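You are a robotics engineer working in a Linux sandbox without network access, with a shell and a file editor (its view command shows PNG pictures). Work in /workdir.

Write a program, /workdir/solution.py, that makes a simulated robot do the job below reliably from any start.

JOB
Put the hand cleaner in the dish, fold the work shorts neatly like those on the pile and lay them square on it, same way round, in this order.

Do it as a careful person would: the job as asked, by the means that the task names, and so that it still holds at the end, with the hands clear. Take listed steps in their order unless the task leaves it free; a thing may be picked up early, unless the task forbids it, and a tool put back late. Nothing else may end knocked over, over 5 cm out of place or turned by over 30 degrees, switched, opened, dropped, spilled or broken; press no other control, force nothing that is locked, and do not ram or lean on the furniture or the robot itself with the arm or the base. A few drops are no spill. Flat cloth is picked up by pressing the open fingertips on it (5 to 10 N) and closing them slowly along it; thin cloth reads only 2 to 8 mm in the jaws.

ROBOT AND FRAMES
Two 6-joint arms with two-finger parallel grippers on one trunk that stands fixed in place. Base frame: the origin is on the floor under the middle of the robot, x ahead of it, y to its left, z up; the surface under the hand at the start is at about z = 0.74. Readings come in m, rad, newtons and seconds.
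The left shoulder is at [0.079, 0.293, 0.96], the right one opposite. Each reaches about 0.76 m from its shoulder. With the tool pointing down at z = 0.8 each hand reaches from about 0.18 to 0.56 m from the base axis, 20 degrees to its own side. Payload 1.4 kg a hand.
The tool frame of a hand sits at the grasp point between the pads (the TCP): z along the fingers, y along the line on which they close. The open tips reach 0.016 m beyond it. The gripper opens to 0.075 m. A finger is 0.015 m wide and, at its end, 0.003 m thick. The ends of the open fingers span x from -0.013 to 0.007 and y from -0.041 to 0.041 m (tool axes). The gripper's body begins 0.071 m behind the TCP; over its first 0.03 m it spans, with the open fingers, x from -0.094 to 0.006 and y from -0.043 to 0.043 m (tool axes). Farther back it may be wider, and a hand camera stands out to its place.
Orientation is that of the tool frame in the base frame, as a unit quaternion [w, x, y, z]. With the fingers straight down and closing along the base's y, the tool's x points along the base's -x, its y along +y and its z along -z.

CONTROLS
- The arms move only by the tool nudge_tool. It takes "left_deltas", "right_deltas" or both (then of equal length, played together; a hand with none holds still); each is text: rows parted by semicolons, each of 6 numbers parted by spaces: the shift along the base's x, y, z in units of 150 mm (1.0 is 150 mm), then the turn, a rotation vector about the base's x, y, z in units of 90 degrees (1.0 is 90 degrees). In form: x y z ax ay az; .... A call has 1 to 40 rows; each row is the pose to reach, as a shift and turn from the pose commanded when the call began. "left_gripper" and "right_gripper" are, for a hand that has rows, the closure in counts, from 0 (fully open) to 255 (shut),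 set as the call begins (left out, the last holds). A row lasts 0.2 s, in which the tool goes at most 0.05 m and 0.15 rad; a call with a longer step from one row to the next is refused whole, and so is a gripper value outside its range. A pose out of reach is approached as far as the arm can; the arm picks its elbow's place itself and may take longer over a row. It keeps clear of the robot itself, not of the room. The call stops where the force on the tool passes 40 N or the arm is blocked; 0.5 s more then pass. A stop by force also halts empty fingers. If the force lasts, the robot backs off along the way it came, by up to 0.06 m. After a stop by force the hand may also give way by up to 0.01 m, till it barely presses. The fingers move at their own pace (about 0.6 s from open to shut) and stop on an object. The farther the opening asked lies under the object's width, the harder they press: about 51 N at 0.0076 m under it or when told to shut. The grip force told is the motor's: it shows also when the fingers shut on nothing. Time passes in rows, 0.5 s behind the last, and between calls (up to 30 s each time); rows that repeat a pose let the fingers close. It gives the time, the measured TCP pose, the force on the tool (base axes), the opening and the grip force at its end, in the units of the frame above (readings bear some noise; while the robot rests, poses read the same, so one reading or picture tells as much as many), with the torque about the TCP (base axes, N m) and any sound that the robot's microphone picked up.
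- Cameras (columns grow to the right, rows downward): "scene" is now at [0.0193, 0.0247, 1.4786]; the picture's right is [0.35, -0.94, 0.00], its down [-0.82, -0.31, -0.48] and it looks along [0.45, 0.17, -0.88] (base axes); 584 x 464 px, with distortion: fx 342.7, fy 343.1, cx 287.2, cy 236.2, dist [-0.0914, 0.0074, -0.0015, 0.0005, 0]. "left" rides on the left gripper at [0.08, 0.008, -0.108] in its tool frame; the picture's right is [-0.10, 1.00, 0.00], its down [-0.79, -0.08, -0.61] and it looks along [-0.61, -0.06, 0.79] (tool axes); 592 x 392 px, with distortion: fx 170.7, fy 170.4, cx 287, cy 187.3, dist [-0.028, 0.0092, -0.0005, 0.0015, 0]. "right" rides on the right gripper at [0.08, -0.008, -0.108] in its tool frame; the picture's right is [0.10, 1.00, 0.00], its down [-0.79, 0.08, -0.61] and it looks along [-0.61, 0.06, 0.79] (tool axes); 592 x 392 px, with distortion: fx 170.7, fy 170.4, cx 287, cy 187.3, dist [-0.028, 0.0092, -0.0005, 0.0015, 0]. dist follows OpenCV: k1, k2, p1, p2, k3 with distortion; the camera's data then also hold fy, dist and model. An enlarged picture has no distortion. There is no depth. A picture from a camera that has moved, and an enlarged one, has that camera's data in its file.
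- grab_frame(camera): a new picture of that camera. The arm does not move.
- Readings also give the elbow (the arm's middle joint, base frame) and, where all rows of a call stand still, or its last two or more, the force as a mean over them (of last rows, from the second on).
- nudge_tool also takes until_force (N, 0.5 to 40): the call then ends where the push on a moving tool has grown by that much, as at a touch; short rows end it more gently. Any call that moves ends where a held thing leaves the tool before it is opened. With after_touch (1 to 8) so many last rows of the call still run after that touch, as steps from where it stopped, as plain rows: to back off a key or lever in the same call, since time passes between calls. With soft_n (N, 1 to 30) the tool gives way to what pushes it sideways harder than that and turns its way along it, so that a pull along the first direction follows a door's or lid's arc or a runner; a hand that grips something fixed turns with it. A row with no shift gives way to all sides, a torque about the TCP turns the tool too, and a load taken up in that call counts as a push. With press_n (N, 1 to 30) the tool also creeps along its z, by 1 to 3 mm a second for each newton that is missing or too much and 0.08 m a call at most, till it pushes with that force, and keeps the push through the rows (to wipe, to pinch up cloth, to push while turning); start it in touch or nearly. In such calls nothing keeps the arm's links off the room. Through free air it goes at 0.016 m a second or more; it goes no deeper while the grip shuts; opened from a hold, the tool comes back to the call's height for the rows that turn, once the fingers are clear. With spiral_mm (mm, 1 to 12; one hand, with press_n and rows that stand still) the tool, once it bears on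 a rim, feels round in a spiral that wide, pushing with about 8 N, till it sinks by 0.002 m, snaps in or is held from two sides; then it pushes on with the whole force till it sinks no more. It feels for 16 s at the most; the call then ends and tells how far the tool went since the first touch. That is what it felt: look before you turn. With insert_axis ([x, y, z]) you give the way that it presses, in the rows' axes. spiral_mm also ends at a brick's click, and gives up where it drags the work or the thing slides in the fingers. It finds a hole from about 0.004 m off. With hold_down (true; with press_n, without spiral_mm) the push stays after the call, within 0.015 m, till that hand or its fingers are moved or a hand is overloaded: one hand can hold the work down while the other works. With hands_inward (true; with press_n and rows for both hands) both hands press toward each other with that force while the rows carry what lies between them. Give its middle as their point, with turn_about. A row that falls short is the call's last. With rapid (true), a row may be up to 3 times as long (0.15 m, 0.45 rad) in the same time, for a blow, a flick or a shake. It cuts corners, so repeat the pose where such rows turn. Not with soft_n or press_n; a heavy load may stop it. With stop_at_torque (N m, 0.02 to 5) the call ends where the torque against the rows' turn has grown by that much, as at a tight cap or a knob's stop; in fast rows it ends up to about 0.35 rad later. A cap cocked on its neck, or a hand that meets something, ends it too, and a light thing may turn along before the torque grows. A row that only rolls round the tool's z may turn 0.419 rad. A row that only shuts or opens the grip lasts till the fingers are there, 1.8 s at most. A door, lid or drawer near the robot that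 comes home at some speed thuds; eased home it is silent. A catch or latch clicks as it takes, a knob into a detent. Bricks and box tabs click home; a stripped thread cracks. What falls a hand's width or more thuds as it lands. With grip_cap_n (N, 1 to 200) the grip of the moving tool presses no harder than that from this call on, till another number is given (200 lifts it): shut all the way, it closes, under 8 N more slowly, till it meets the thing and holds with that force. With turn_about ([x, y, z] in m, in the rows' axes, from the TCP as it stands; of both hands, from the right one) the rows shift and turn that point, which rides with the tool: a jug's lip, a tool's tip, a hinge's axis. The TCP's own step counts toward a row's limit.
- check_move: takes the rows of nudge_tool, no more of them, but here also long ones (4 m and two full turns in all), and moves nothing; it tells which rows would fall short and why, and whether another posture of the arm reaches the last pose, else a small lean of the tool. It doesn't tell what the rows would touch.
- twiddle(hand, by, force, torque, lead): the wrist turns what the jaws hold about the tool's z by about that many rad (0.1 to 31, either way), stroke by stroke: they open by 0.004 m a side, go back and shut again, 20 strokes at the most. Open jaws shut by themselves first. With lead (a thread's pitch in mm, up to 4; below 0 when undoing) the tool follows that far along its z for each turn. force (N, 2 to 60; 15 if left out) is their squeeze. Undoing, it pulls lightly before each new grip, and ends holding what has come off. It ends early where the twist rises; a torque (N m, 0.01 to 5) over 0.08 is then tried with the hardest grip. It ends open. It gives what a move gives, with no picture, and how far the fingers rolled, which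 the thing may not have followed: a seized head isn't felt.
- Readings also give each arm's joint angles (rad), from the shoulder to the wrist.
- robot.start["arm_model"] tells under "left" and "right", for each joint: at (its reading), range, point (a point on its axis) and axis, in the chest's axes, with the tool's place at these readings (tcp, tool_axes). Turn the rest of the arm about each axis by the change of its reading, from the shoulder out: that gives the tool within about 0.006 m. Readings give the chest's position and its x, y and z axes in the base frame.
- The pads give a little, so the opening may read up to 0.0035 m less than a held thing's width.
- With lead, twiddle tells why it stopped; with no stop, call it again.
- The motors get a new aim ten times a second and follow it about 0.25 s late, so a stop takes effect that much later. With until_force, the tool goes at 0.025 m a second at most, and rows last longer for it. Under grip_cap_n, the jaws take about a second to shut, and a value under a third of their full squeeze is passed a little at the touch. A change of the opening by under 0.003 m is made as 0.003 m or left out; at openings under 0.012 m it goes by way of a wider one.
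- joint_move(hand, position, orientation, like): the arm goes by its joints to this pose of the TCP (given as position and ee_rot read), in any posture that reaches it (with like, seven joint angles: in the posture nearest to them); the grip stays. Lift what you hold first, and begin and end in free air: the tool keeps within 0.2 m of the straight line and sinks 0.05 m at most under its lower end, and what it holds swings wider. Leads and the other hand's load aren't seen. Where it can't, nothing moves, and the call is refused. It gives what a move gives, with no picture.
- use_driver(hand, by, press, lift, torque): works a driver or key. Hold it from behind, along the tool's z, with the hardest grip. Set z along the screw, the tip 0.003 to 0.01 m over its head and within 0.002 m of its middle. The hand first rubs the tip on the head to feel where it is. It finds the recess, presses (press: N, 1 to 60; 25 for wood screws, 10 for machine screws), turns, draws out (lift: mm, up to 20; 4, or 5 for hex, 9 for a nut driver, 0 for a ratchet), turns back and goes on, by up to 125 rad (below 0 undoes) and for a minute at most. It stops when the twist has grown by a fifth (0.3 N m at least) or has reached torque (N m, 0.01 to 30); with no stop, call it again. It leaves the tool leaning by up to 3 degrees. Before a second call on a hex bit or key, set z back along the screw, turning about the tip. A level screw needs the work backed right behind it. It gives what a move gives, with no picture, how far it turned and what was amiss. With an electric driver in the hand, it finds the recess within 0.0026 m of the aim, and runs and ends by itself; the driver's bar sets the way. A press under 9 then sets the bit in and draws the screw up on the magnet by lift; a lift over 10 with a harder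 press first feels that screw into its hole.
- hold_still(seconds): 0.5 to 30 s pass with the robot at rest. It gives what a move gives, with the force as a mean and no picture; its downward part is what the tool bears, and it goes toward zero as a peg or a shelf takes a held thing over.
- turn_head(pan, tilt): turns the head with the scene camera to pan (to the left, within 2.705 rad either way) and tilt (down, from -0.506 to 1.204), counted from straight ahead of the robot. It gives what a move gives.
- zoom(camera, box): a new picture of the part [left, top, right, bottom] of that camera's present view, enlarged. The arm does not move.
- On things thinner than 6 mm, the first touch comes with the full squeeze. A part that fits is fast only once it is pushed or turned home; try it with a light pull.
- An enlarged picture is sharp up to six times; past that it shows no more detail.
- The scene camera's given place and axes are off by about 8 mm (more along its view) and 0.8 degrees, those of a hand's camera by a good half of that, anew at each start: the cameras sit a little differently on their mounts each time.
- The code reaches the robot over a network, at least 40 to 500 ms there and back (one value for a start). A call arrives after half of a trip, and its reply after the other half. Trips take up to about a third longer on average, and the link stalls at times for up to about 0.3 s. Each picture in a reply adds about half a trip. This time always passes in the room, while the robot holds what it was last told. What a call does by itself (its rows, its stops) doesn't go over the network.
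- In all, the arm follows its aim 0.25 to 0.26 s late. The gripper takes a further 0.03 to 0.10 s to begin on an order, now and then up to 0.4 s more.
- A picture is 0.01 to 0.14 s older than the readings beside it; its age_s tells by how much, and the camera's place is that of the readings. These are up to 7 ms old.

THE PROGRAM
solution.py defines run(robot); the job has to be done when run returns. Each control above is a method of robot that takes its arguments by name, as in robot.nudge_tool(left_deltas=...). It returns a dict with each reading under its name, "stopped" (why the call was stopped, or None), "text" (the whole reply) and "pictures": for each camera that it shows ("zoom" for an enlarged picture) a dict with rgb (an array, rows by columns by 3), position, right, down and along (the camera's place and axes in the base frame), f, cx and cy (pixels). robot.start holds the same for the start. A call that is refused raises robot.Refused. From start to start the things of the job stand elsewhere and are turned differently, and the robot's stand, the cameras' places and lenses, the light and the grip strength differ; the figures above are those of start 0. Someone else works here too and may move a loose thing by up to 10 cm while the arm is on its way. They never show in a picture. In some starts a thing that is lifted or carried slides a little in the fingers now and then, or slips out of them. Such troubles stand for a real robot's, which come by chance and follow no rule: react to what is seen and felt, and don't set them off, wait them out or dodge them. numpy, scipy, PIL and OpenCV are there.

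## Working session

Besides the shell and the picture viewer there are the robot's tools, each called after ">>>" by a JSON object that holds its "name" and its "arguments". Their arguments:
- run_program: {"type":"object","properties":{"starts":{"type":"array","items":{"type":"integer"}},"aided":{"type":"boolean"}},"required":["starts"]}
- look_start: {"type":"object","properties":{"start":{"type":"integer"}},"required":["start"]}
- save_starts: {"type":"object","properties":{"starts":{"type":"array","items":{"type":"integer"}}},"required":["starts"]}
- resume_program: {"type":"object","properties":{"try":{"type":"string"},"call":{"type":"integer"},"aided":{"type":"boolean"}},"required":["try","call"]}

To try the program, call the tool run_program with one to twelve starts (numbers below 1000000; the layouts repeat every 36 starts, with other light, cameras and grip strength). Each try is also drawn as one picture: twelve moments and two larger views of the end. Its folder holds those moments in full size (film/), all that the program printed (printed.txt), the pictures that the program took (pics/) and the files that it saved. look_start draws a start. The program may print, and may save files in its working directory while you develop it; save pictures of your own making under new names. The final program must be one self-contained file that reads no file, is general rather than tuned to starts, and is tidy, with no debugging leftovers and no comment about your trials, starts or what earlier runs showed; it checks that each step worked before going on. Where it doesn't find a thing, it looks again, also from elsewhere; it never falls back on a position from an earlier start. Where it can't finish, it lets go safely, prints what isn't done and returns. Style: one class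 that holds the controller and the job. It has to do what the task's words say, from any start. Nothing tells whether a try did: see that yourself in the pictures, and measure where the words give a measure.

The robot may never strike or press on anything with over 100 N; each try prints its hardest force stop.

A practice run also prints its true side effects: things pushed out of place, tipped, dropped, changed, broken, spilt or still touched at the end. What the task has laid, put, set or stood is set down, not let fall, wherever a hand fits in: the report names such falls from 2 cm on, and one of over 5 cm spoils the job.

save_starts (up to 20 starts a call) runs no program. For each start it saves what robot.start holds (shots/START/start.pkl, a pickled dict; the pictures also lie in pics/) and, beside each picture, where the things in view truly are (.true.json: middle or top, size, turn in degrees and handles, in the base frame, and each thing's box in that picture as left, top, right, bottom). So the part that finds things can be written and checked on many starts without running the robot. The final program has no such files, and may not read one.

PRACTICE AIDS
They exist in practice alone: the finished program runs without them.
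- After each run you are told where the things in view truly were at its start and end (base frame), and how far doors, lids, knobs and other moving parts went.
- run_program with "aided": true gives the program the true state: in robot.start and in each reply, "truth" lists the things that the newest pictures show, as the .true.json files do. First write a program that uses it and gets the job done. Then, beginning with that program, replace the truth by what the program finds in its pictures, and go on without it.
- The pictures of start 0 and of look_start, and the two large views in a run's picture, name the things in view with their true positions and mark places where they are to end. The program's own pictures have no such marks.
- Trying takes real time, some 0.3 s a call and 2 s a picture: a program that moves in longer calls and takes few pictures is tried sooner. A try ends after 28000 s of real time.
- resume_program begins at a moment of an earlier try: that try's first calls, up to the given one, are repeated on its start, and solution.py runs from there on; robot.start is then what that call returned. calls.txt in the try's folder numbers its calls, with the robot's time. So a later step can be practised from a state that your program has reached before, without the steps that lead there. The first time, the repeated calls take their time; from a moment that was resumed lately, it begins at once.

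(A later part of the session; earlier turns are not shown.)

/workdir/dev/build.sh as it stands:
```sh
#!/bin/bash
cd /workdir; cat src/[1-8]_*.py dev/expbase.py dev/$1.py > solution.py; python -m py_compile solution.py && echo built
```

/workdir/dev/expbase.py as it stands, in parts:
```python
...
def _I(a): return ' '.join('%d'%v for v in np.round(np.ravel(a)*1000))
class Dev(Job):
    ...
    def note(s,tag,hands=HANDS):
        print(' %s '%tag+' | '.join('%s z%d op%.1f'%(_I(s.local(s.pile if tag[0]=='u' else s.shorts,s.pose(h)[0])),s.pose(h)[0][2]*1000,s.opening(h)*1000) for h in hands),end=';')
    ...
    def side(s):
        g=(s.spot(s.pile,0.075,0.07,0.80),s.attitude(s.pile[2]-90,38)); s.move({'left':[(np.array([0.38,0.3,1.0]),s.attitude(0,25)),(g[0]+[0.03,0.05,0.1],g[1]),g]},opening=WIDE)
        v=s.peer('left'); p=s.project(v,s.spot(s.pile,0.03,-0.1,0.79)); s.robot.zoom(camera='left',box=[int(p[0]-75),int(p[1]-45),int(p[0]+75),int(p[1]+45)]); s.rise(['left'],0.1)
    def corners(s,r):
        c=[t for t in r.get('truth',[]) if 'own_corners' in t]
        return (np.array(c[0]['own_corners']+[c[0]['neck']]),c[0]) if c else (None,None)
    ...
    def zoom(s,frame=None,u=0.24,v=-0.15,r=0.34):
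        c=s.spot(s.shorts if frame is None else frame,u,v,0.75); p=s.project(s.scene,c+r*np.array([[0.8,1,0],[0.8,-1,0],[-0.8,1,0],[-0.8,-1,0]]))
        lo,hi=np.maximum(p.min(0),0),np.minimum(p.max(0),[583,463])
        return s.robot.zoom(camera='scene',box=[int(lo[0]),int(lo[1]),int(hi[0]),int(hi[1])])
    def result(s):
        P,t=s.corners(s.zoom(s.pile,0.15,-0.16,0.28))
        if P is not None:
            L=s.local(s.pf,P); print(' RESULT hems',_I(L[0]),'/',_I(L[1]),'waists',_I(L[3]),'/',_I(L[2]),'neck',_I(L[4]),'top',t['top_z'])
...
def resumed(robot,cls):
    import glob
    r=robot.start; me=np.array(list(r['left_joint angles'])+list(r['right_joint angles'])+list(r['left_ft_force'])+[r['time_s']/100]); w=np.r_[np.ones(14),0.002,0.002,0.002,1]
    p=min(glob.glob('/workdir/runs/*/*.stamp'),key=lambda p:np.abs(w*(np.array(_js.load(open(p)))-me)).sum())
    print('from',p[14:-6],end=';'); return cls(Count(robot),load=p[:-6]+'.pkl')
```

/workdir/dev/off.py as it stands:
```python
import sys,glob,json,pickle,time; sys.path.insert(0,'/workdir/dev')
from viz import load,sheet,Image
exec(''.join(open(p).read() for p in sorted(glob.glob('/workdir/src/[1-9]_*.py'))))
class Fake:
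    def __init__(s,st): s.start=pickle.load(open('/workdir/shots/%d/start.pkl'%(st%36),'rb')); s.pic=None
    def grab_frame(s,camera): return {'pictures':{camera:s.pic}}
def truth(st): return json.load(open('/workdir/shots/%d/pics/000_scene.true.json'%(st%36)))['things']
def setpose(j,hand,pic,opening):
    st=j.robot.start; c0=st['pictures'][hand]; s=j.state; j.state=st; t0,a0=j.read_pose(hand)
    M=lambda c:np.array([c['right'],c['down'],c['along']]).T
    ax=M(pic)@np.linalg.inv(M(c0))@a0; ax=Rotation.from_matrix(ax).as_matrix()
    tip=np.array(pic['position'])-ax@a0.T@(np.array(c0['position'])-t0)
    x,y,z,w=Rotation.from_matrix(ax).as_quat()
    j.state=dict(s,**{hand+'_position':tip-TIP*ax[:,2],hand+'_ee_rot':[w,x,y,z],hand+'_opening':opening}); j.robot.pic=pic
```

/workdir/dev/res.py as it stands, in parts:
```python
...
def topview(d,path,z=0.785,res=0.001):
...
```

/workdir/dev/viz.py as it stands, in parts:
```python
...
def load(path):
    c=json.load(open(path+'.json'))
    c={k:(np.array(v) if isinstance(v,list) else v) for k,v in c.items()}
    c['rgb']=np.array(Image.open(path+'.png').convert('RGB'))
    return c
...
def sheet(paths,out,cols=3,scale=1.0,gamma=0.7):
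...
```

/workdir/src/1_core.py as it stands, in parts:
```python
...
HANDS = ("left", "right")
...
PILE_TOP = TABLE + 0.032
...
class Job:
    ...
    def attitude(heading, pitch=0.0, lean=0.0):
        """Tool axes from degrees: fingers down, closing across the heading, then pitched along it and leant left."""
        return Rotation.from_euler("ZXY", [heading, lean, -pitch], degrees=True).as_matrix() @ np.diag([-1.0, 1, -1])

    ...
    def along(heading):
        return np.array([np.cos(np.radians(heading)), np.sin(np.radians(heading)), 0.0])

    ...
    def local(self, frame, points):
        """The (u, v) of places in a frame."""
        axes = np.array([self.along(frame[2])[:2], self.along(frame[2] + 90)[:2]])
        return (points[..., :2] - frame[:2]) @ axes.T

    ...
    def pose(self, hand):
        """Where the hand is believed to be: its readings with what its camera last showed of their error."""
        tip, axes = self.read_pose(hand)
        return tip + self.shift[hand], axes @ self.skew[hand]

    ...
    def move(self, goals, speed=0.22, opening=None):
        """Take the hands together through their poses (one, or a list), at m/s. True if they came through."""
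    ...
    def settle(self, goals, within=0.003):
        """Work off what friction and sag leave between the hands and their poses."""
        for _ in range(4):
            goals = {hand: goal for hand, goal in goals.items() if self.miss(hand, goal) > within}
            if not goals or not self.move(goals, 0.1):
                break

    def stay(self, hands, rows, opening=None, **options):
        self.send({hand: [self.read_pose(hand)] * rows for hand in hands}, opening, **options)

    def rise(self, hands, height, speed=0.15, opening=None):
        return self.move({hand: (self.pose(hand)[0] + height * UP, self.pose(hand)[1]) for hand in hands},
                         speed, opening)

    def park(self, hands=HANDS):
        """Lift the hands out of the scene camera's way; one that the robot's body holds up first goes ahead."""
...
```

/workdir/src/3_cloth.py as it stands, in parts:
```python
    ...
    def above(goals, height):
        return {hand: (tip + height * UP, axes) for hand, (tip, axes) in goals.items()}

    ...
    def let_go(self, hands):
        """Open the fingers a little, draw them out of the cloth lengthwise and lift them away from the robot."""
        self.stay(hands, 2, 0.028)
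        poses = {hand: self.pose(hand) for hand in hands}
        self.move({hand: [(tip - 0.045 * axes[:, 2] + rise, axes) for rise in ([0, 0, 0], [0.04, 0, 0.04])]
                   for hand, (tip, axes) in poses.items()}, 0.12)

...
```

View /workdir/pics/a.png

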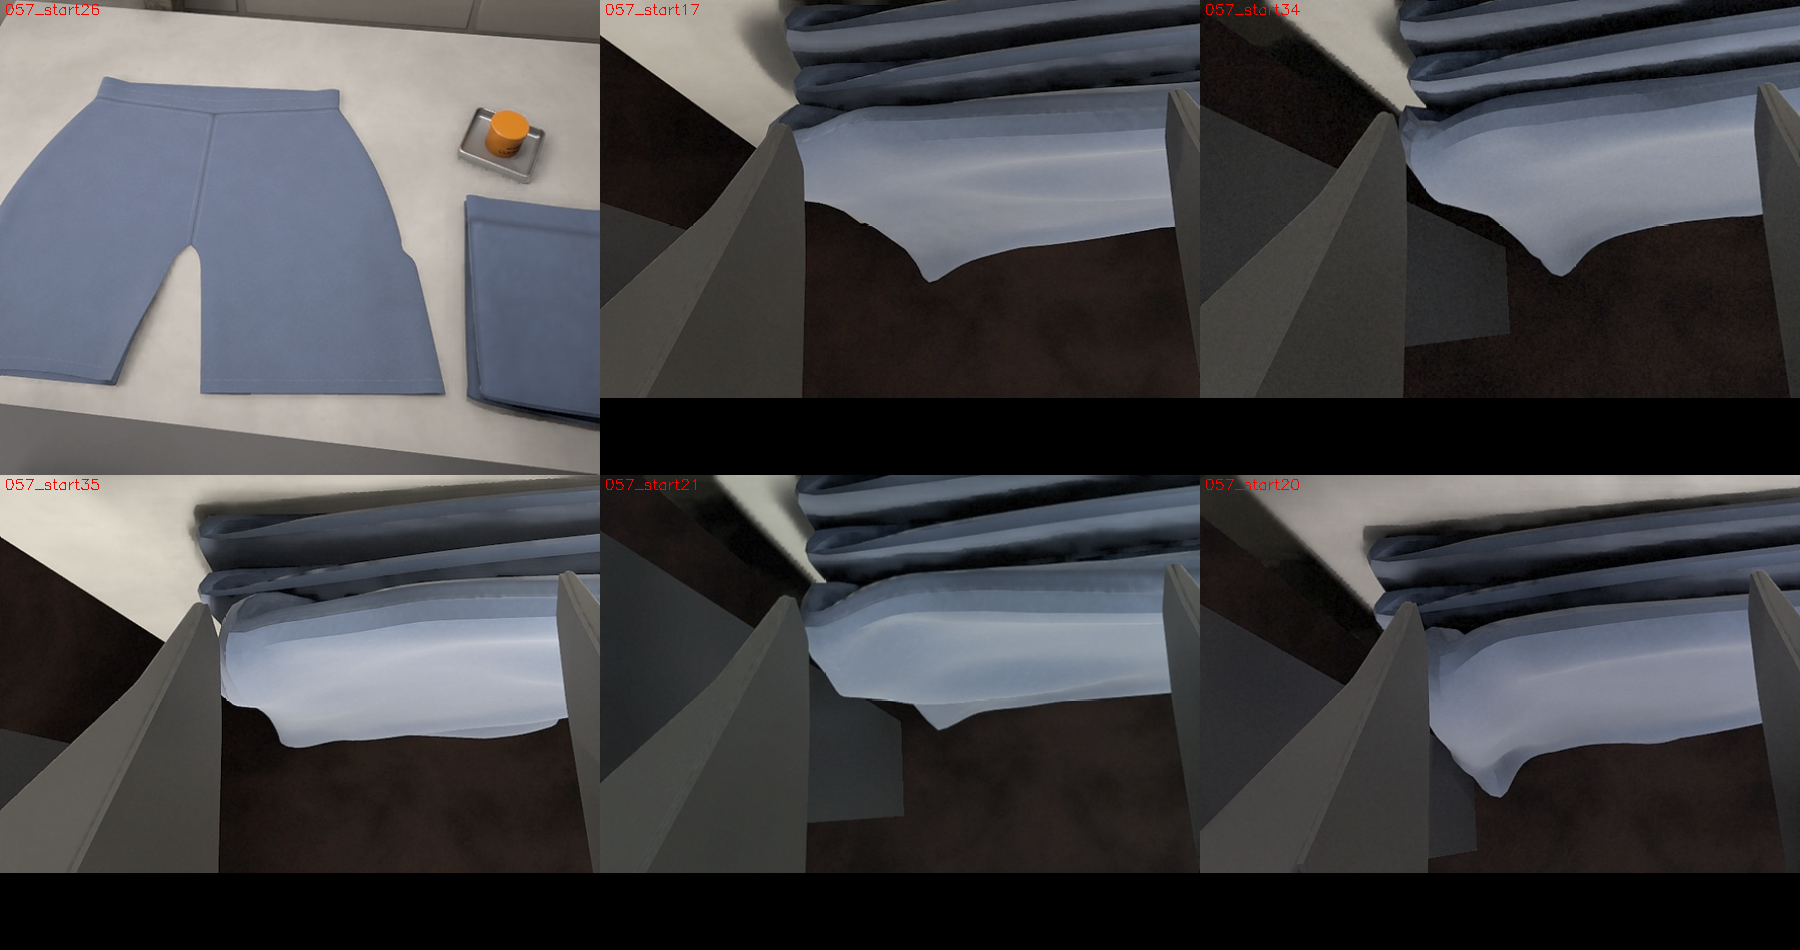

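```bash
cd /workdir; for d in runs/057_*; do echo $d; grep -o '\[[a-z]* [0-9]*\]' $d/printed.txt | tr '\n' ' '; echo; done; cat dev/e15.py | head -30; sed -n '84,92p' runs/057_start35/calls.txt | cut -c1-110; cat runs/057_start35/printed.txt
```

```text
runs/057_start17
[jar 27] [half 58] [held 67] [draped 77] [square 93] [end 99] 
runs/057_start20
[jar 25] [half 53] [held 61] [draped 71] [square 105] [end 111] 
runs/057_start21
[jar 28] [half 57] [held 66] [draped 76] [square 92] [end 98] 
runs/057_start26
[jar 26] [half 79] 
runs/057_start34
[jar 31] [half 60] [held 68] [draped 78] [square 92] [end 98] 
runs/057_start35
[jar 26] [half 56] [held 68] [draped 78] [square 88] [end 94] 
class D(Dev):
    def rows(s,hand,poses):
        tip,ax=s.read_pose(hand)
        return '; '.join(' '.join('%.5f'%v for v in np.r_[(t-tip-TIP*(a-ax)[:,2])/0.15,s.between(ax,a)/(np.pi/2)]) for t,a in poses)
    def limit(s,hand,y,pitch,lean,z,heading=-90):
        X=np.arange(0.32,0.165,-0.004)
        rows=s.feasible(hand,[(np.array([x,y,z]),s.attitude(heading,pitch,lean)) for x in X])
        r=s.robot.check_move(**{hand+'_deltas':s.rows(hand,rows)})['text']; m=re.search(r'\(row (\d+): ([^;]*);',r)
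        if not m: return ' -  '
        k=int(m.group(1)); return '%d%s'%(324-4*(k-1),'b' if 'body' in m.group(2) else 'r')
def run(robot):
    s=D(Count(robot)); s.park(); L=(35,27,20,13,6,0,-6,-12,-18,-25,-32); print(L)
    s.move({'left':[(np.array([0.38,0.3,1.0]),s.attitude(0,25)),(np.array([0.33,-0.1,0.9]),s.attitude(-90,20)),(np.array([0.32,-0.2,0.86]),s.attitude(-90,25))]},opening=0.007)
    s.settle({'left':(np.array([0.32,-0.2,0.86]),s.attitude(-90,25))})
    for y,pitch,z in ((-0.15,15,0.795),(-0.2,22,0.785),(-0.2,22,0.795),(-0.2,22,0.81),(-0.2,12,0.795),(-0.2,32,0.795),(-0.27,33,0.795)):
        print('left',y,pitch,z,' '.join(s.limit('left',y,pitch,lean,z) for lean in L))
    s.park()
    s.move({'right':[(np.array([0.38,-0.3,1.0]),s.attitude(0,25)),(np.array([0.32,-0.42,0.88]),s.attitude(-90,10))]},opening=0.007)
    for y,pitch,z in ((-0.36,10,0.795),(-0.43,10,0.795),(-0.43,10,0.81),(-0.43,-5,0.795),(-0.5,10,0.795)):
        print('right',y,pitch,z,' '.join(s.limit('right',y,pitch,lean,z) for lean in L))
84 147.8 s grab_frame
85 148.4 s check_move
86 149.8 s nudge_tool
87 150.2 s check_move
88 150.6 s grab_frame
89 151.9 s nudge_tool
90 153.6 s nudge_tool
91 155.6 s nudge_tool
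92 158.1 s nudge_tool
layout 35 jar True; [jar 26] new184; pinch 3.4; rims 19 -178 u91; rims 9 -187 u80;
 HALF hem 16 -6 waist 8 23 top 0.766 slid -6 1 1.2 seen yaw err -1.6; crease 5; [half 56] new0; pinch 8.8 7.5; [held 68] [draped 78] band 291 0 at 59 -42 56 -252 z 799 794 lean 27 27 Fy -6 3; band 274 5 at 41 -37 34 -246 z 799 796 lean 26 24 Fy -9 4; [square 88] RESULT hems 153 -302 / 178 -322 waists 269 -179 / 272 -190 neck 271 6 top 0.806
 [end 94]Done.
```

```bash
cd /workdir; cat > dev/e16.py <<'E'
class D(Dev):
    def top(s,tag):
        P,t=s.corners(s.zoom(s.pile,0.15,-0.16,0.28))
        if P is None: print(' ',tag,'no truth',end=';'); return
        L=s.local(s.pf,P); print('\n ',tag,'hems',_I(L[:2]),'neck',_I(L[4]),'top',t['top_z'],end=';')
    def pat(s,goals,opening,force):
        s.move(s.above(goals,0.045),0.15,opening); s.settle(s.above(goals,0.04),0.004)
        s.move(goals,0.06); s.stay(goals,4,press_n=force,insert_axis=[0,0,-1]); s.note('u',list(goals))
        s.rise(goals,0.06,0.1)
def run(robot):
    s=resumed(robot,D); at={h:s.pose(h) for h in HANDS}; s.note('u')
    s.rise(HANDS,-0.008,0.06); s.let_go(HANDS); s.top('released')
    def goals(du,dv):
        return {h:(np.r_[t[:2],PILE_TOP+0.01]+du*s.along(s.pile[2])+dv*s.along(s.pile[2]+90),a) for h,(t,a) in at.items()}
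    s.pat(goals(0,0),0.008,8); s.top('pat0')
    s.pat(goals(0.015,0),0.03,8); s.top('pat1')
    s.pat(goals(0.005,0.03),0.02,8); s.top('pat2')
    s.move({"left": (np.array([0.38, 0.1, 0.95]), s.attitude(-50, 20)),"right": (s.pose("right")[0] + [0.06, 0.03, 0.08], s.attitude(-45, 10))})
    s.park(); s.result(); s.side()
E
dev/build.sh e16
```

```text
built
```

>>> {"name": "resume_program", "arguments": {"try": "057_start35", "call": 88, "aided": true}}

```text
start 35: the program ran to its end; ended at 202 s after 34 calls; force stops 0; side effects: none; picture: runs/058_start35/film.png
truly, at the start (base frame, m): hand cleaner middle [0.429, -0.266, 0.798], turned -93.0 degrees; dish top [0.758, -0.185, 0.744], turned -57.0 degrees; blue work shorts middle [0.518, 0.24, 0.743], its own corners (two of the hem, then the upper outer ends) [[0.264, 0.544, 0.746], [0.297, -0.089, 0.746], [0.77, 0.054, 0.747], [0.749, 0.446, 0.751]], the middle of its top edge [0.76, 0.252, 0.742], 100% lying open; folded blue shorts middle [0.431, -0.309, 0.764], turned -92.0 degrees; folded blue shorts middle [0.411, -0.308, 0.748], turned -94.0 degrees
truly, at the end (base frame, m): hand cleaner middle [0.755, -0.186, 0.77], turned -91.0 degrees; dish top [0.758, -0.185, 0.744], turned -57.0 degrees; blue work shorts middle [0.412, -0.281, 0.781], its own corners (two of the hem, then the upper outer ends) [[0.441, -0.453, 0.773], [0.464, -0.474, 0.777], [0.564, -0.346, 0.776], [0.56, -0.335, 0.791]], the middle of its top edge [0.57, -0.15, 0.777], 32% lying open; folded blue shorts middle [0.43, -0.309, 0.764], turned -91.0 degrees; folded blue shorts middle [0.411, -0.308, 0.748], turned -94.0 degrees; dish middle [0.758, -0.185, 0.75], turned -57.0 degrees
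from 057_start35/square; u 40 -36 z798 op7.8 | 34 -245 z796 op6.8;
  released hems 153 -302 178 -322 neck 271 6 top 0.806; u 47 -46 z797 op7.8 | 35 -245 z778 op7.8;
  pat0 hems 153 -302 178 -322 neck 271 6 top 0.799; u 64 -47 z803 op29.6 | 51 -246 z784 op29.9;
  pat1 hems 154 -302 178 -322 neck 271 6 top 0.798; u 55 -17 z796 op19.7 | 42 -215 z781 op19.7;
  pat2 hems 154 -302 178 -322 neck 272 6 top 0.798; RESULT hems 154 -302 / 178 -322 waists 269 -179 / 273 -190 neck 272 6 top 0.798
```

>>> {"name": "resume_program", "arguments": {"try": "057_start34", "call": 92, "aided": true}}

```text
start 34: the program ran to its end; ended at 182 s after 31 calls; force stops 0; side effects: none; picture: runs/059_start34/film.png
truly, at the start (base frame, m): hand cleaner middle [0.321, -0.247, 0.798], turned -91.0 degrees; dish top [0.647, -0.164, 0.744], turned -91.0 degrees; blue work shorts middle [0.443, 0.31, 0.743], its own corners (two of the hem, then the upper outer ends) [[0.159, 0.586, 0.747], [0.258, -0.041, 0.746], [0.713, 0.151, 0.747], [0.651, 0.539, 0.751]], the middle of its top edge [0.682, 0.347, 0.742], 100% lying open; folded blue shorts middle [0.324, -0.291, 0.764], turned -90.0 degrees; folded blue shorts middle [0.305, -0.293, 0.748], turned -93.0 degrees
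truly, at the end (base frame, m): hand cleaner middle [0.644, -0.168, 0.77], turned -47.0 degrees; dish top [0.647, -0.164, 0.744], turned -91.0 degrees; blue work shorts middle [0.305, -0.275, 0.781], its own corners (two of the hem, then the upper outer ends) [[0.358, -0.451, 0.773], [0.389, -0.446, 0.775], [0.462, -0.336, 0.778], [0.46, -0.314, 0.793]], the middle of its top edge [0.454, -0.139, 0.777], 32% lying open; folded blue shorts middle [0.324, -0.291, 0.764], turned -90.0 degrees; folded blue shorts middle [0.305, -0.293, 0.748], turned -93.0 degrees; dish middle [0.647, -0.164, 0.75], turned -91.0 degrees
from 057_start34/square; u 37 -30 z795 op6.6 | 39 -255 z795 op8.2;
  released hems 173 -318 204 -312 neck 269 -6 top 0.821; u 39 -35 z785 op7.5 | 41 -256 z779 op8.2;
  pat0 hems 173 -318 204 -313 neck 269 -6 top 0.811; u 54 -35 z785 op29.6 | 59 -257 z780 op30.4;
  pat1 hems 173 -318 204 -313 neck 269 -6 top 0.811; u 46 -7 z784 op19.6 | 43 -224 z779 op20.2;
  pat2 hems 173 -318 204 -313 neck 269 -6 top 0.81; RESULT hems 173 -318 / 204 -313 waists 275 -181 / 277 -203 neck 269 -6 top 0.81
```

```bash
cd /workdir; python - <<'E'
import cv2,glob,numpy as np
rows=[]
for d in ('058_start35','059_start34'):
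    fs=sorted(glob.glob('/workdir/runs/%s/pics/*_zoom.png'%d))
    a=cv2.resize(cv2.imread(fs[-1])[::-1,::-1],(600,400)); b=cv2.resize(cv2.imread(fs[-2]),(500,400))
    f=sorted(glob.glob('/workdir/runs/%s/pics/*_left.png'%d))[-1]
    c=cv2.resize(cv2.imread(f)[::-1,::-1],(600,400))
    rows.append(np.hstack([a,b,c]))
cv2.imwrite('/workdir/pics/a.png',np.vstack(rows))
E
```

```text
(no output)
```

View /workdir/pics/a.png

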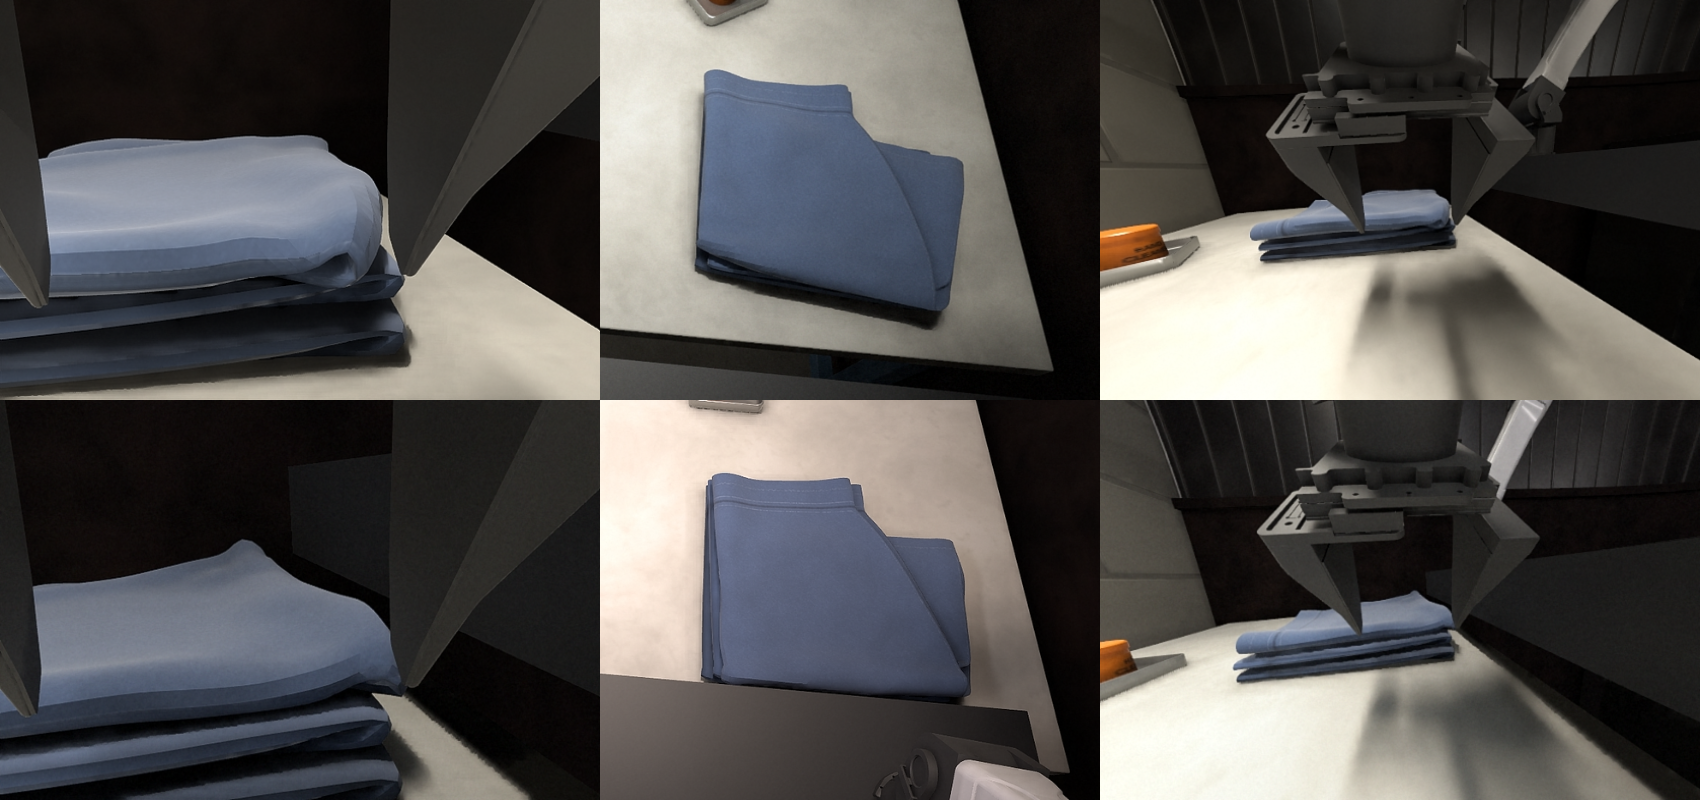

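```bash
cd /workdir; cat > dev/e17.py <<'E'
class D(Dev):
    def top(s,tag):
        P,t=s.corners(s.zoom(s.pile,0.15,-0.16,0.28))
        if P is None: print(' ',tag,'no truth',end=';'); return
        L=s.local(s.pf,P); print('\n ',tag,'hems',_I(L[:2]),'neck',_I(L[4]),'top',t['top_z'],end=';')
    def stroke(s,at,pitch,back,z0,ahead=0.02):
        goals={}
        for h,(tip,_) in at.items():
            end=np.r_[tip[:2],PILE_TOP+0.012]-back*s.along(s.pile[2])
            lean=np.interp(end[0],[0.18,0.205,0.24,0.29],[-22,-8,10,30])
            goals[h]=(end,s.attitude(s.pile[2]-90,pitch[h],lean))
        start={h:(np.r_[t[:2],z0]+(back+ahead)*s.along(s.pile[2]),a) for h,(t,a) in goals.items()}
        s.move(s.above(start,0.02),0.15,0.004); s.settle(start,0.004); s.note('u')
        s.move(goals,0.05); s.note('u'); s.stay(goals,4,press_n=8,insert_axis=[0,0,-1]); s.note('u')
        s.move({h:(s.pose(h)[0]+[0.01,0,0.06],s.pose(h)[1]) for h in HANDS},0.1)
def run(robot):
    s=resumed(robot,D); at={h:s.pose(h) for h in HANDS}; s.note('u')
    pitch={h:np.degrees(np.arcsin(-a[1,2])) for h,(t,a) in at.items()}; print(pitch)
    s.rise(HANDS,-0.008,0.06); s.let_go(HANDS); s.top('released')
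    s.stroke(at,pitch,0.015,0.815); s.top('s1')
    s.stroke(at,pitch,0.022,0.81,0.01); s.top('s2')
    s.move({"left": (np.array([0.38, 0.1, 0.95]), s.attitude(-50, 20)),"right": (s.pose("right")[0] + [0.06, 0.03, 0.08], s.attitude(-45, 10))})
    s.park(); s.result(); s.side()
E
dev/build.sh e17
cat > dev/sv.py <<'E'
import cv2,glob,numpy as np,sys
rows=[]
for d in sorted(sum([glob.glob('/workdir/runs/%s_*'%r) for r in sys.argv[1:]],[])):
    fs=sorted(glob.glob(d+'/pics/*_zoom.png'))
    a=cv2.resize(cv2.imread(fs[-1])[::-1,::-1],(450,280)); b=cv2.resize(cv2.imread(fs[-2]),(450,360)); cv2.putText(a,d[14:],(5,20),0,0.6,(0,0,255),1)
    rows.append(np.vstack([a,b]))
cv2.imwrite('/workdir/pics/a.png',np.hstack(rows))
E
```

```text
built
```

>>> {"name": "resume_program", "arguments": {"try": "057_start34", "call": 92, "aided": true}}

```text
start 34: the program ran to its end; ended at 174 s after 25 calls; force stops 0; side effects: none; picture: runs/060_start34/film.png
truly, at the start (base frame, m): hand cleaner middle [0.321, -0.247, 0.798], turned -91.0 degrees; dish top [0.647, -0.164, 0.744], turned -91.0 degrees; blue work shorts middle [0.443, 0.31, 0.743], its own corners (two of the hem, then the upper outer ends) [[0.159, 0.586, 0.747], [0.258, -0.041, 0.746], [0.713, 0.151, 0.747], [0.651, 0.539, 0.751]], the middle of its top edge [0.682, 0.347, 0.742], 100% lying open; folded blue shorts middle [0.324, -0.291, 0.764], turned -90.0 degrees; folded blue shorts middle [0.305, -0.293, 0.748], turned -93.0 degrees
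truly, at the end (base frame, m): hand cleaner middle [0.644, -0.168, 0.77], turned -47.0 degrees; dish top [0.647, -0.164, 0.744], turned -91.0 degrees; blue work shorts middle [0.3, -0.276, 0.781], its own corners (two of the hem, then the upper outer ends) [[0.358, -0.45, 0.773], [0.389, -0.445, 0.774], [0.456, -0.338, 0.778], [0.452, -0.319, 0.794]], the middle of its top edge [0.449, -0.141, 0.78], 32% lying open; folded blue shorts middle [0.324, -0.291, 0.764], turned -90.0 degrees; folded blue shorts middle [0.305, -0.293, 0.748], turned -93.0 degrees; dish middle [0.647, -0.164, 0.75], turned -91.0 degrees
from 057_start34/square; u 37 -30 z795 op6.6 | 39 -255 z795 op8.2;{'left': np.float64(22.791171812525366), 'right': np.float64(9.719956662494916)}

  released hems 173 -318 204 -312 neck 269 -6 top 0.821; u 56 -30 z811 op3.6 | 59 -256 z815 op4.4; u 29 -33 z787 op3.4 | 26 -258 z783 op4.3; u 29 -34 z786 op3.4 | 27 -257 z779 op4.1;
  s1 hems 173 -317 204 -312 neck 265 -8 top 0.802; u 46 -29 z808 op3.6 | 50 -255 z813 op4.4; u 26 -33 z788 op3.4 | 21 -254 z782 op4.3; u 26 -34 z787 op3.4 | 22 -254 z779 op4.1;
  s2 hems 173 -317 204 -312 neck 264 -8 top 0.8; RESULT hems 173 -317 / 204 -312 waists 267 -186 / 271 -205 neck 264 -8 top 0.8
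```

>>> {"name": "resume_program", "arguments": {"try": "057_start21", "call": 92, "aided": true}}

```text
start 21: the program ran to its end; ended at 196 s after 27 calls; force stops 0; side effects: none; picture: runs/061_start21/film.png
truly, at the start (base frame, m): hand cleaner middle [0.312, -0.282, 0.798], turned -88.0 degrees; dish top [0.544, -0.154, 0.744], turned -107.0 degrees; blue work shorts middle [0.418, 0.19, 0.743], its own corners (two of the hem, then the upper outer ends) [[0.164, 0.494, 0.746], [0.197, -0.139, 0.746], [0.67, 0.004, 0.747], [0.649, 0.397, 0.751]], the middle of its top edge [0.66, 0.202, 0.742], 100% lying open; folded blue shorts middle [0.318, -0.326, 0.764], turned -87.0 degrees; folded blue shorts middle [0.299, -0.328, 0.748], turned -90.0 degrees; dish middle [0.544, -0.154, 0.75], turned -107.0 degrees
truly, at the end (base frame, m): hand cleaner middle [0.542, -0.153, 0.77], turned -34.0 degrees; dish top [0.544, -0.154, 0.744], turned -107.0 degrees; blue work shorts middle [0.298, -0.298, 0.781], its own corners (two of the hem, then the upper outer ends) [[0.382, -0.453, 0.773], [0.397, -0.452, 0.777], [0.45, -0.357, 0.775], [0.445, -0.355, 0.793]], the middle of its top edge [0.441, -0.165, 0.788], 29% lying open; folded blue shorts middle [0.318, -0.326, 0.764], turned -87.0 degrees; folded blue shorts middle [0.299, -0.328, 0.748], turned -90.0 degrees; dish middle [0.544, -0.154, 0.75], turned -107.0 degrees
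from 057_start21/square; u 37 -42 z797 op7.0 | 27 -262 z795 op6.7;{'left': np.float64(27.545376358394357), 'right': np.float64(9.83045574086439)}

  released hems 196 -288 210 -288 neck 272 0 top 0.81; u 57 -42 z815 op3.9 | 47 -263 z815 op3.4; u 34 -43 z788 op3.9 | 13 -261 z781 op3.4; u 34 -44 z787 op3.9 | 13 -262 z775 op3.1;
  s1 hems 196 -288 210 -288 neck 271 -2 top 0.802; u 46 -42 z808 op3.9 | 37 -262 z809 op3.4; u 35 -41 z787 op3.9 | 7 -260 z781 op3.4; u 35 -41 z787 op3.9 | 6 -261 z773 op3.1;
  s2 hems 196 -288 211 -288 neck 270 -4 top 0.801; RESULT hems 196 -288 / 211 -288 waists 264 -194 / 269 -196 neck 270 -4 top 0.801
```

```bash
cd /workdir/dev; python sv.py 060 061
```

```text
(no output)
```

View /workdir/pics/a.png

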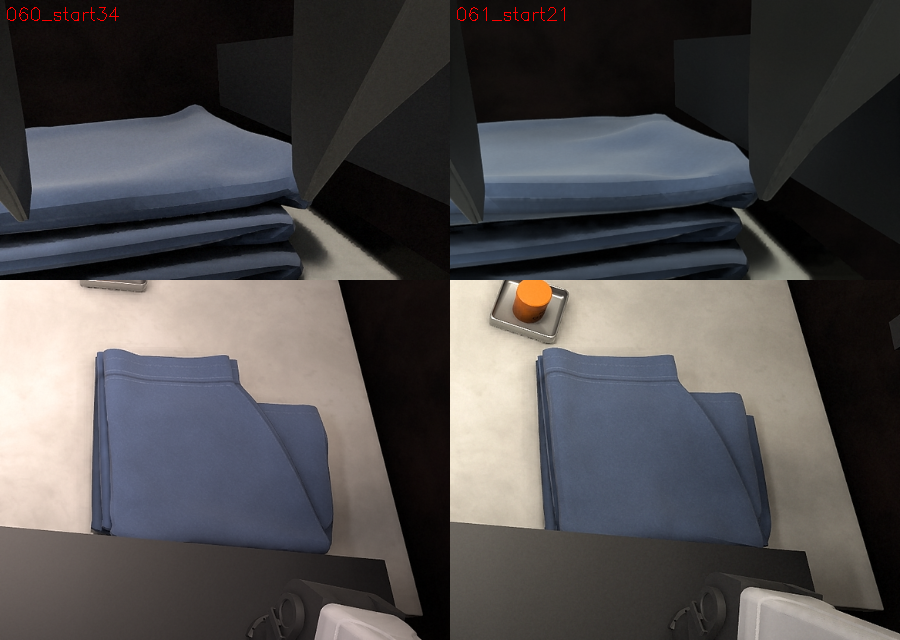

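```bash
cd /workdir/dev; cat res.py; python - <<'E'
import json
U=json.load(open('/workdir/shots/21/pics/000_scene.true.json'))
for t in U['things']:
    print({k:v for k,v in t.items()})
print([k for k in U])
E
```

```text
# top views of the last zoom of each try in the true pile frame: res.py prefix [index]
import sys,glob,os,pickle,re; sys.path.insert(0,'/workdir/dev')
from off import *
from viz import proj
from k5 import frames
def topview(d,path,z=0.785,res=0.001):
    st=int(re.search(r'start(\d+)',d).group(1)); j=Job(Fake(st)); S,P=frames(j,st)
    c=load(path[:-4]); pk=sorted(glob.glob(d+'/*.pkl'))
    if pk:
        e=pickle.load(open(pk[0],'rb'))['head_error']; c=j.moved(c,j.turn(e[:3]),e[3:],c['position'])
    U,V=np.meshgrid(np.arange(0.36,-0.06,-res),np.arange(0.06,-0.38,-res),indexing='ij')
    uv=proj(c,j.spot(P,U[...,None],V[...,None],z)).astype(np.float32)
    im=cv2.remap(c['rgb'],uv[...,0],uv[...,1],cv2.INTER_LINEAR); im=(255*(im/255.)**0.65).astype(np.uint8)
    q=lambda u,v:(int((0.06-v)/res),int((0.36-u)/res))
    cv2.rectangle(im,q(0,0),q(0.278,-0.317),(255,255,0),1)
    cv2.putText(im,d.split('/')[-1],(4,14),0,0.5,(255,0,0),1)
    return im
if __name__=='__main__':
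    ds=[d for p in sys.argv[1].split(',') for d in sorted(glob.glob('/workdir/runs/%s*'%p),key=os.path.getmtime)]; sel=sys.argv[2] if len(sys.argv)>2 else '-1:'
    ims=[topview(d,p) for d in ds for p in eval('sorted(glob.glob(d+"/pics/*zoom.png"))[%s]'%sel)]
    sheet(ims,'/workdir/pics/a.png',min(len(ims),int(sys.argv[3]) if len(sys.argv)>3 else 4),float(sys.argv[4]) if len(sys.argv)>4 else 1.0)
{'name': 'hand cleaner', 'centre': [0.312, -0.282, 0.798], 'size': [0.055, 0.055, 0.052], 'yaw': -88.0, 'tilt': 0, 'foot_top_z': [0.772, 0.824], 'box': [430, 247, 462, 277]}
{'name': 'dish', 'top': [0.544, -0.154, 0.744], 'size': [0.098, 0.088], 'yaw': -107.0}
{'name': 'blue work shorts', 'centre': [0.418, 0.19, 0.743], 'corners': [[0.197, -0.139, 0.746], [0.67, 0.004, 0.747], [0.649, 0.397, 0.751], [0.164, 0.494, 0.746]], 'top_z': 0.758, 'own_corners': [[0.164, 0.494, 0.746], [0.197, -0.139, 0.746], [0.67, 0.004, 0.747], [0.649, 0.397, 0.751]], 'lies_open': 1.0, 'neck': [0.66, 0.202, 0.742], 'box': [120, 113, 371, 303]}
{'name': 'folded blue shorts', 'centre': [0.318, -0.326, 0.764], 'size': [0.317, 0.278, 0.016], 'yaw': -87.0, 'tilt': 0, 'foot_top_z': [0.756, 0.772], 'box': [388, 208, 514, 334]}
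{'name': 'folded blue shorts', 'centre': [0.299, -0.328, 0.748], 'size': [0.317, 0.278, 0.016], 'yaw': -90.0, 'tilt': 0, 'foot_top_z': [0.737, 0.758], 'box': [382, 210, 394, 310]}
{'name': 'dish', 'centre': [0.544, -0.154, 0.75], 'size': [0.11, 0.1, 0.02], 'yaw': -107.0, 'tilt': 0, 'foot_top_z': [0.74, 0.76], 'box': [368, 155, 420, 201]}
['time_s', 'things']
```

```bash
cd /workdir/dev; cat > t16.py <<'E'
from res import *
ims=[]
for d in ('057_start21','057_start35','057_start34','057_start17'):
    d='/workdir/runs/'+d
    sc=sorted(glob.glob(d+'/pics/*scene.png'))
    ims.append(topview(d,sc[2],0.770))
for d in ('057_start21','057_start35','057_start34','057_start17'):
    d='/workdir/runs/'+d
    ims.append(topview(d,sorted(glob.glob(d+'/pics/*zoom.png'))[-2],0.778))
sheet(ims,'/workdir/pics/a.png',4,1.0)
E
python t16.py
```

```text
(no output)
```

View /workdir/pics/a.png

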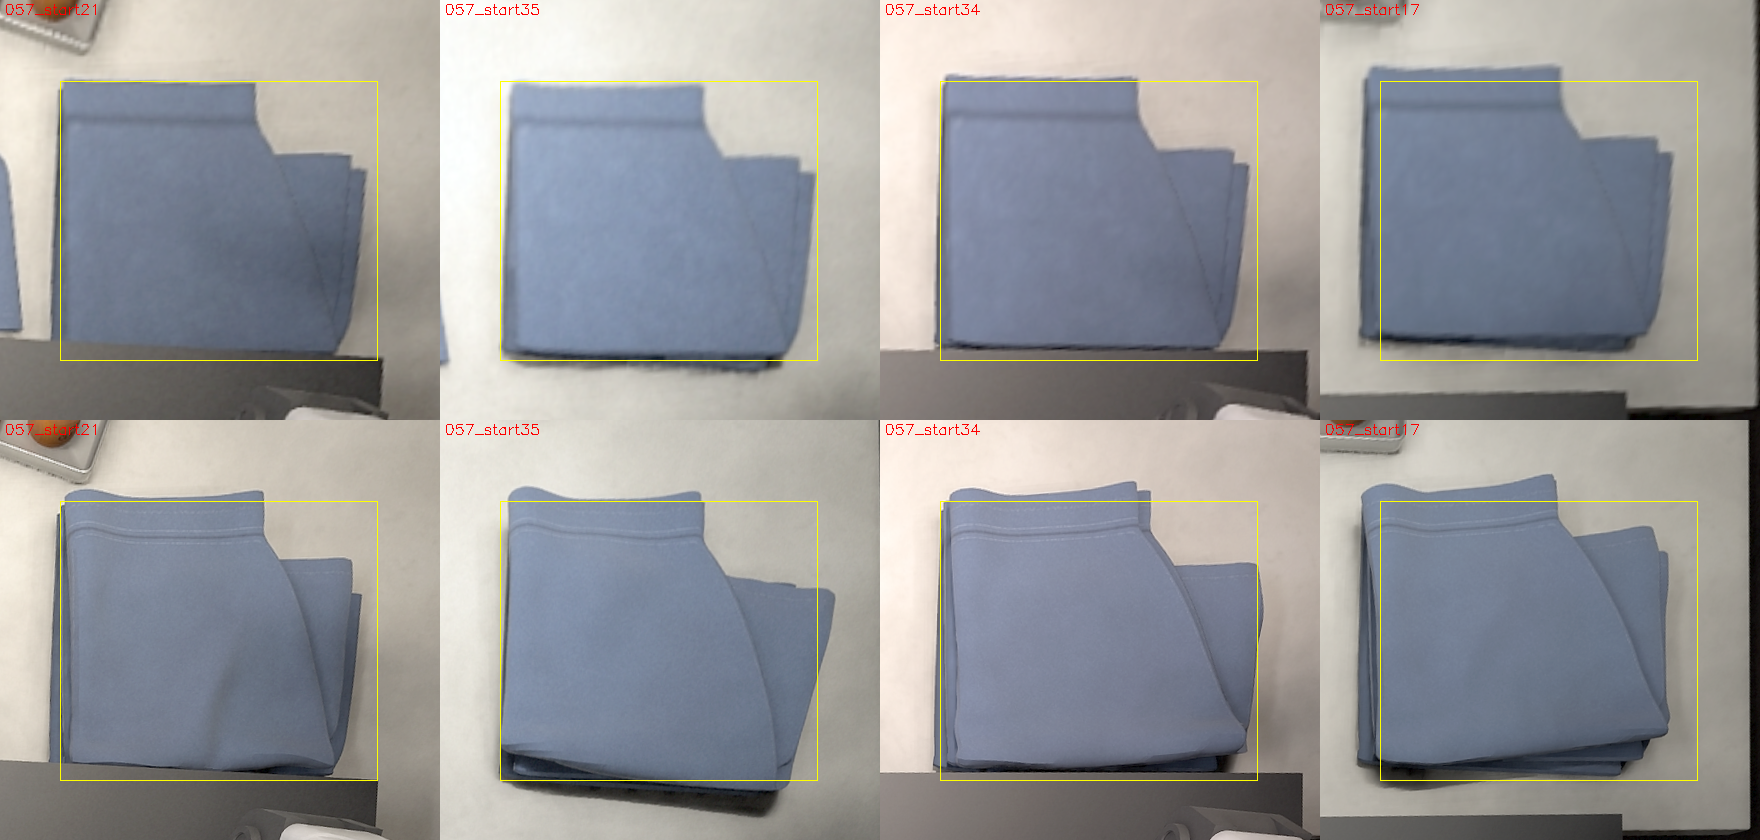

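```bash
cd /workdir; for s in 20 21 17 34; do cat runs/057_start$s/printed.txt | sed 's/ hand out of reach, approached as far as the arm can://; s/the arm would meet the robot.s//' | cut -c1-400; echo; done
```

```text
layout 20 jar True; [jar 25] new0; pinch 3.3; rims 19 -191 u91; rims -2 -191 u65;
 HALF hem -1 17 waist -5 5 top 0.768 slid -6 -1 1.2 seen yaw err -1.3; crease -1; [half 53] new0; pinch 9.5 8.1; [held 61] [draped 71] band 303 -26 at 62 -44 58 -231 z 799 799 lean 0 0 Fy 0 6; !88 left an: row 1 (row 1:  body; s; !89 left an: row 1 (row 1: the arm would meet the robot's body; s; band 281 -60 at 45 -40 45 -225 z 800 798 lean -18 -21 Fy -4 2; !93 left an: row 1 (row 1: the arm would
 [end 111]Done.

layout 21 jar True; [jar 28] new0; pinch 3.9; rims 15 -190 u89; rims -2 -190 u68;
 HALF hem 0 3 waist -2 5 top 0.766 slid -4 0 1.0 seen yaw err -0.7; crease 2; [half 57] new0; pinch 8.1 7.6; [held 66] [draped 76] band 294 10 at 56 -43 57 -262 z 798 797 lean 11 12 Fy 5 1; band 273 -2 at 37 -41 26 -262 z 797 796 lean -1 -1 Fy 6 0; [square 92] RESULT hems 196 -288 / 210 -288 waists 271 -191 / 274 -194 neck 272 0 top 0.809
 [end 98]Done.

layout 17 jar True; [jar 27] new73; pinch 3.8; rims 13 -192 u88; rims -5 -192 u66;
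 HALF hem 5 -3 waist -1 6 top 0.767 slid -5 -1 0.9 seen yaw err -0.1; crease 5; [half 58] new0; pinch 8.3 8.7; [held 67] [draped 77] band 295 -9 at 58 -42 59 -264 z 797 795 lean 28 34 Fy -9 0; band 276 3 at 36 -35 33 -258 z 798 795 lean 26 31 Fy -9 4; band 269 -1 at 29 -33 25 -257 z 798 797 lean 24 29 Fy -13 0; [square 93] RESULT hems 201 -296 / 229 -282 waists 270 -174 / 277 -185 neck 260 11 top 
 [end 99]Done.

layout 34 jar True; [jar 31] new0; pinch 3.6; rims None u91; rims None u72;
 HALF hem 5 5 waist 1 13 top 0.766 slid -3 1 0.9 seen yaw err -0.6; crease 2; [half 60] new0; pinch 7.5 9.0; [held 68] [draped 78] band 291 -20 at 60 -41 58 -266 z 796 798 lean 18 15 Fy -8 1; band 274 -7 at 37 -30 38 -255 z 795 796 lean 3 3 Fy 2 0; [square 92] RESULT hems 173 -318 / 204 -313 waists 275 -182 / 277 -204 neck 269 -6 top 0.821
 [end 98]Done.
```

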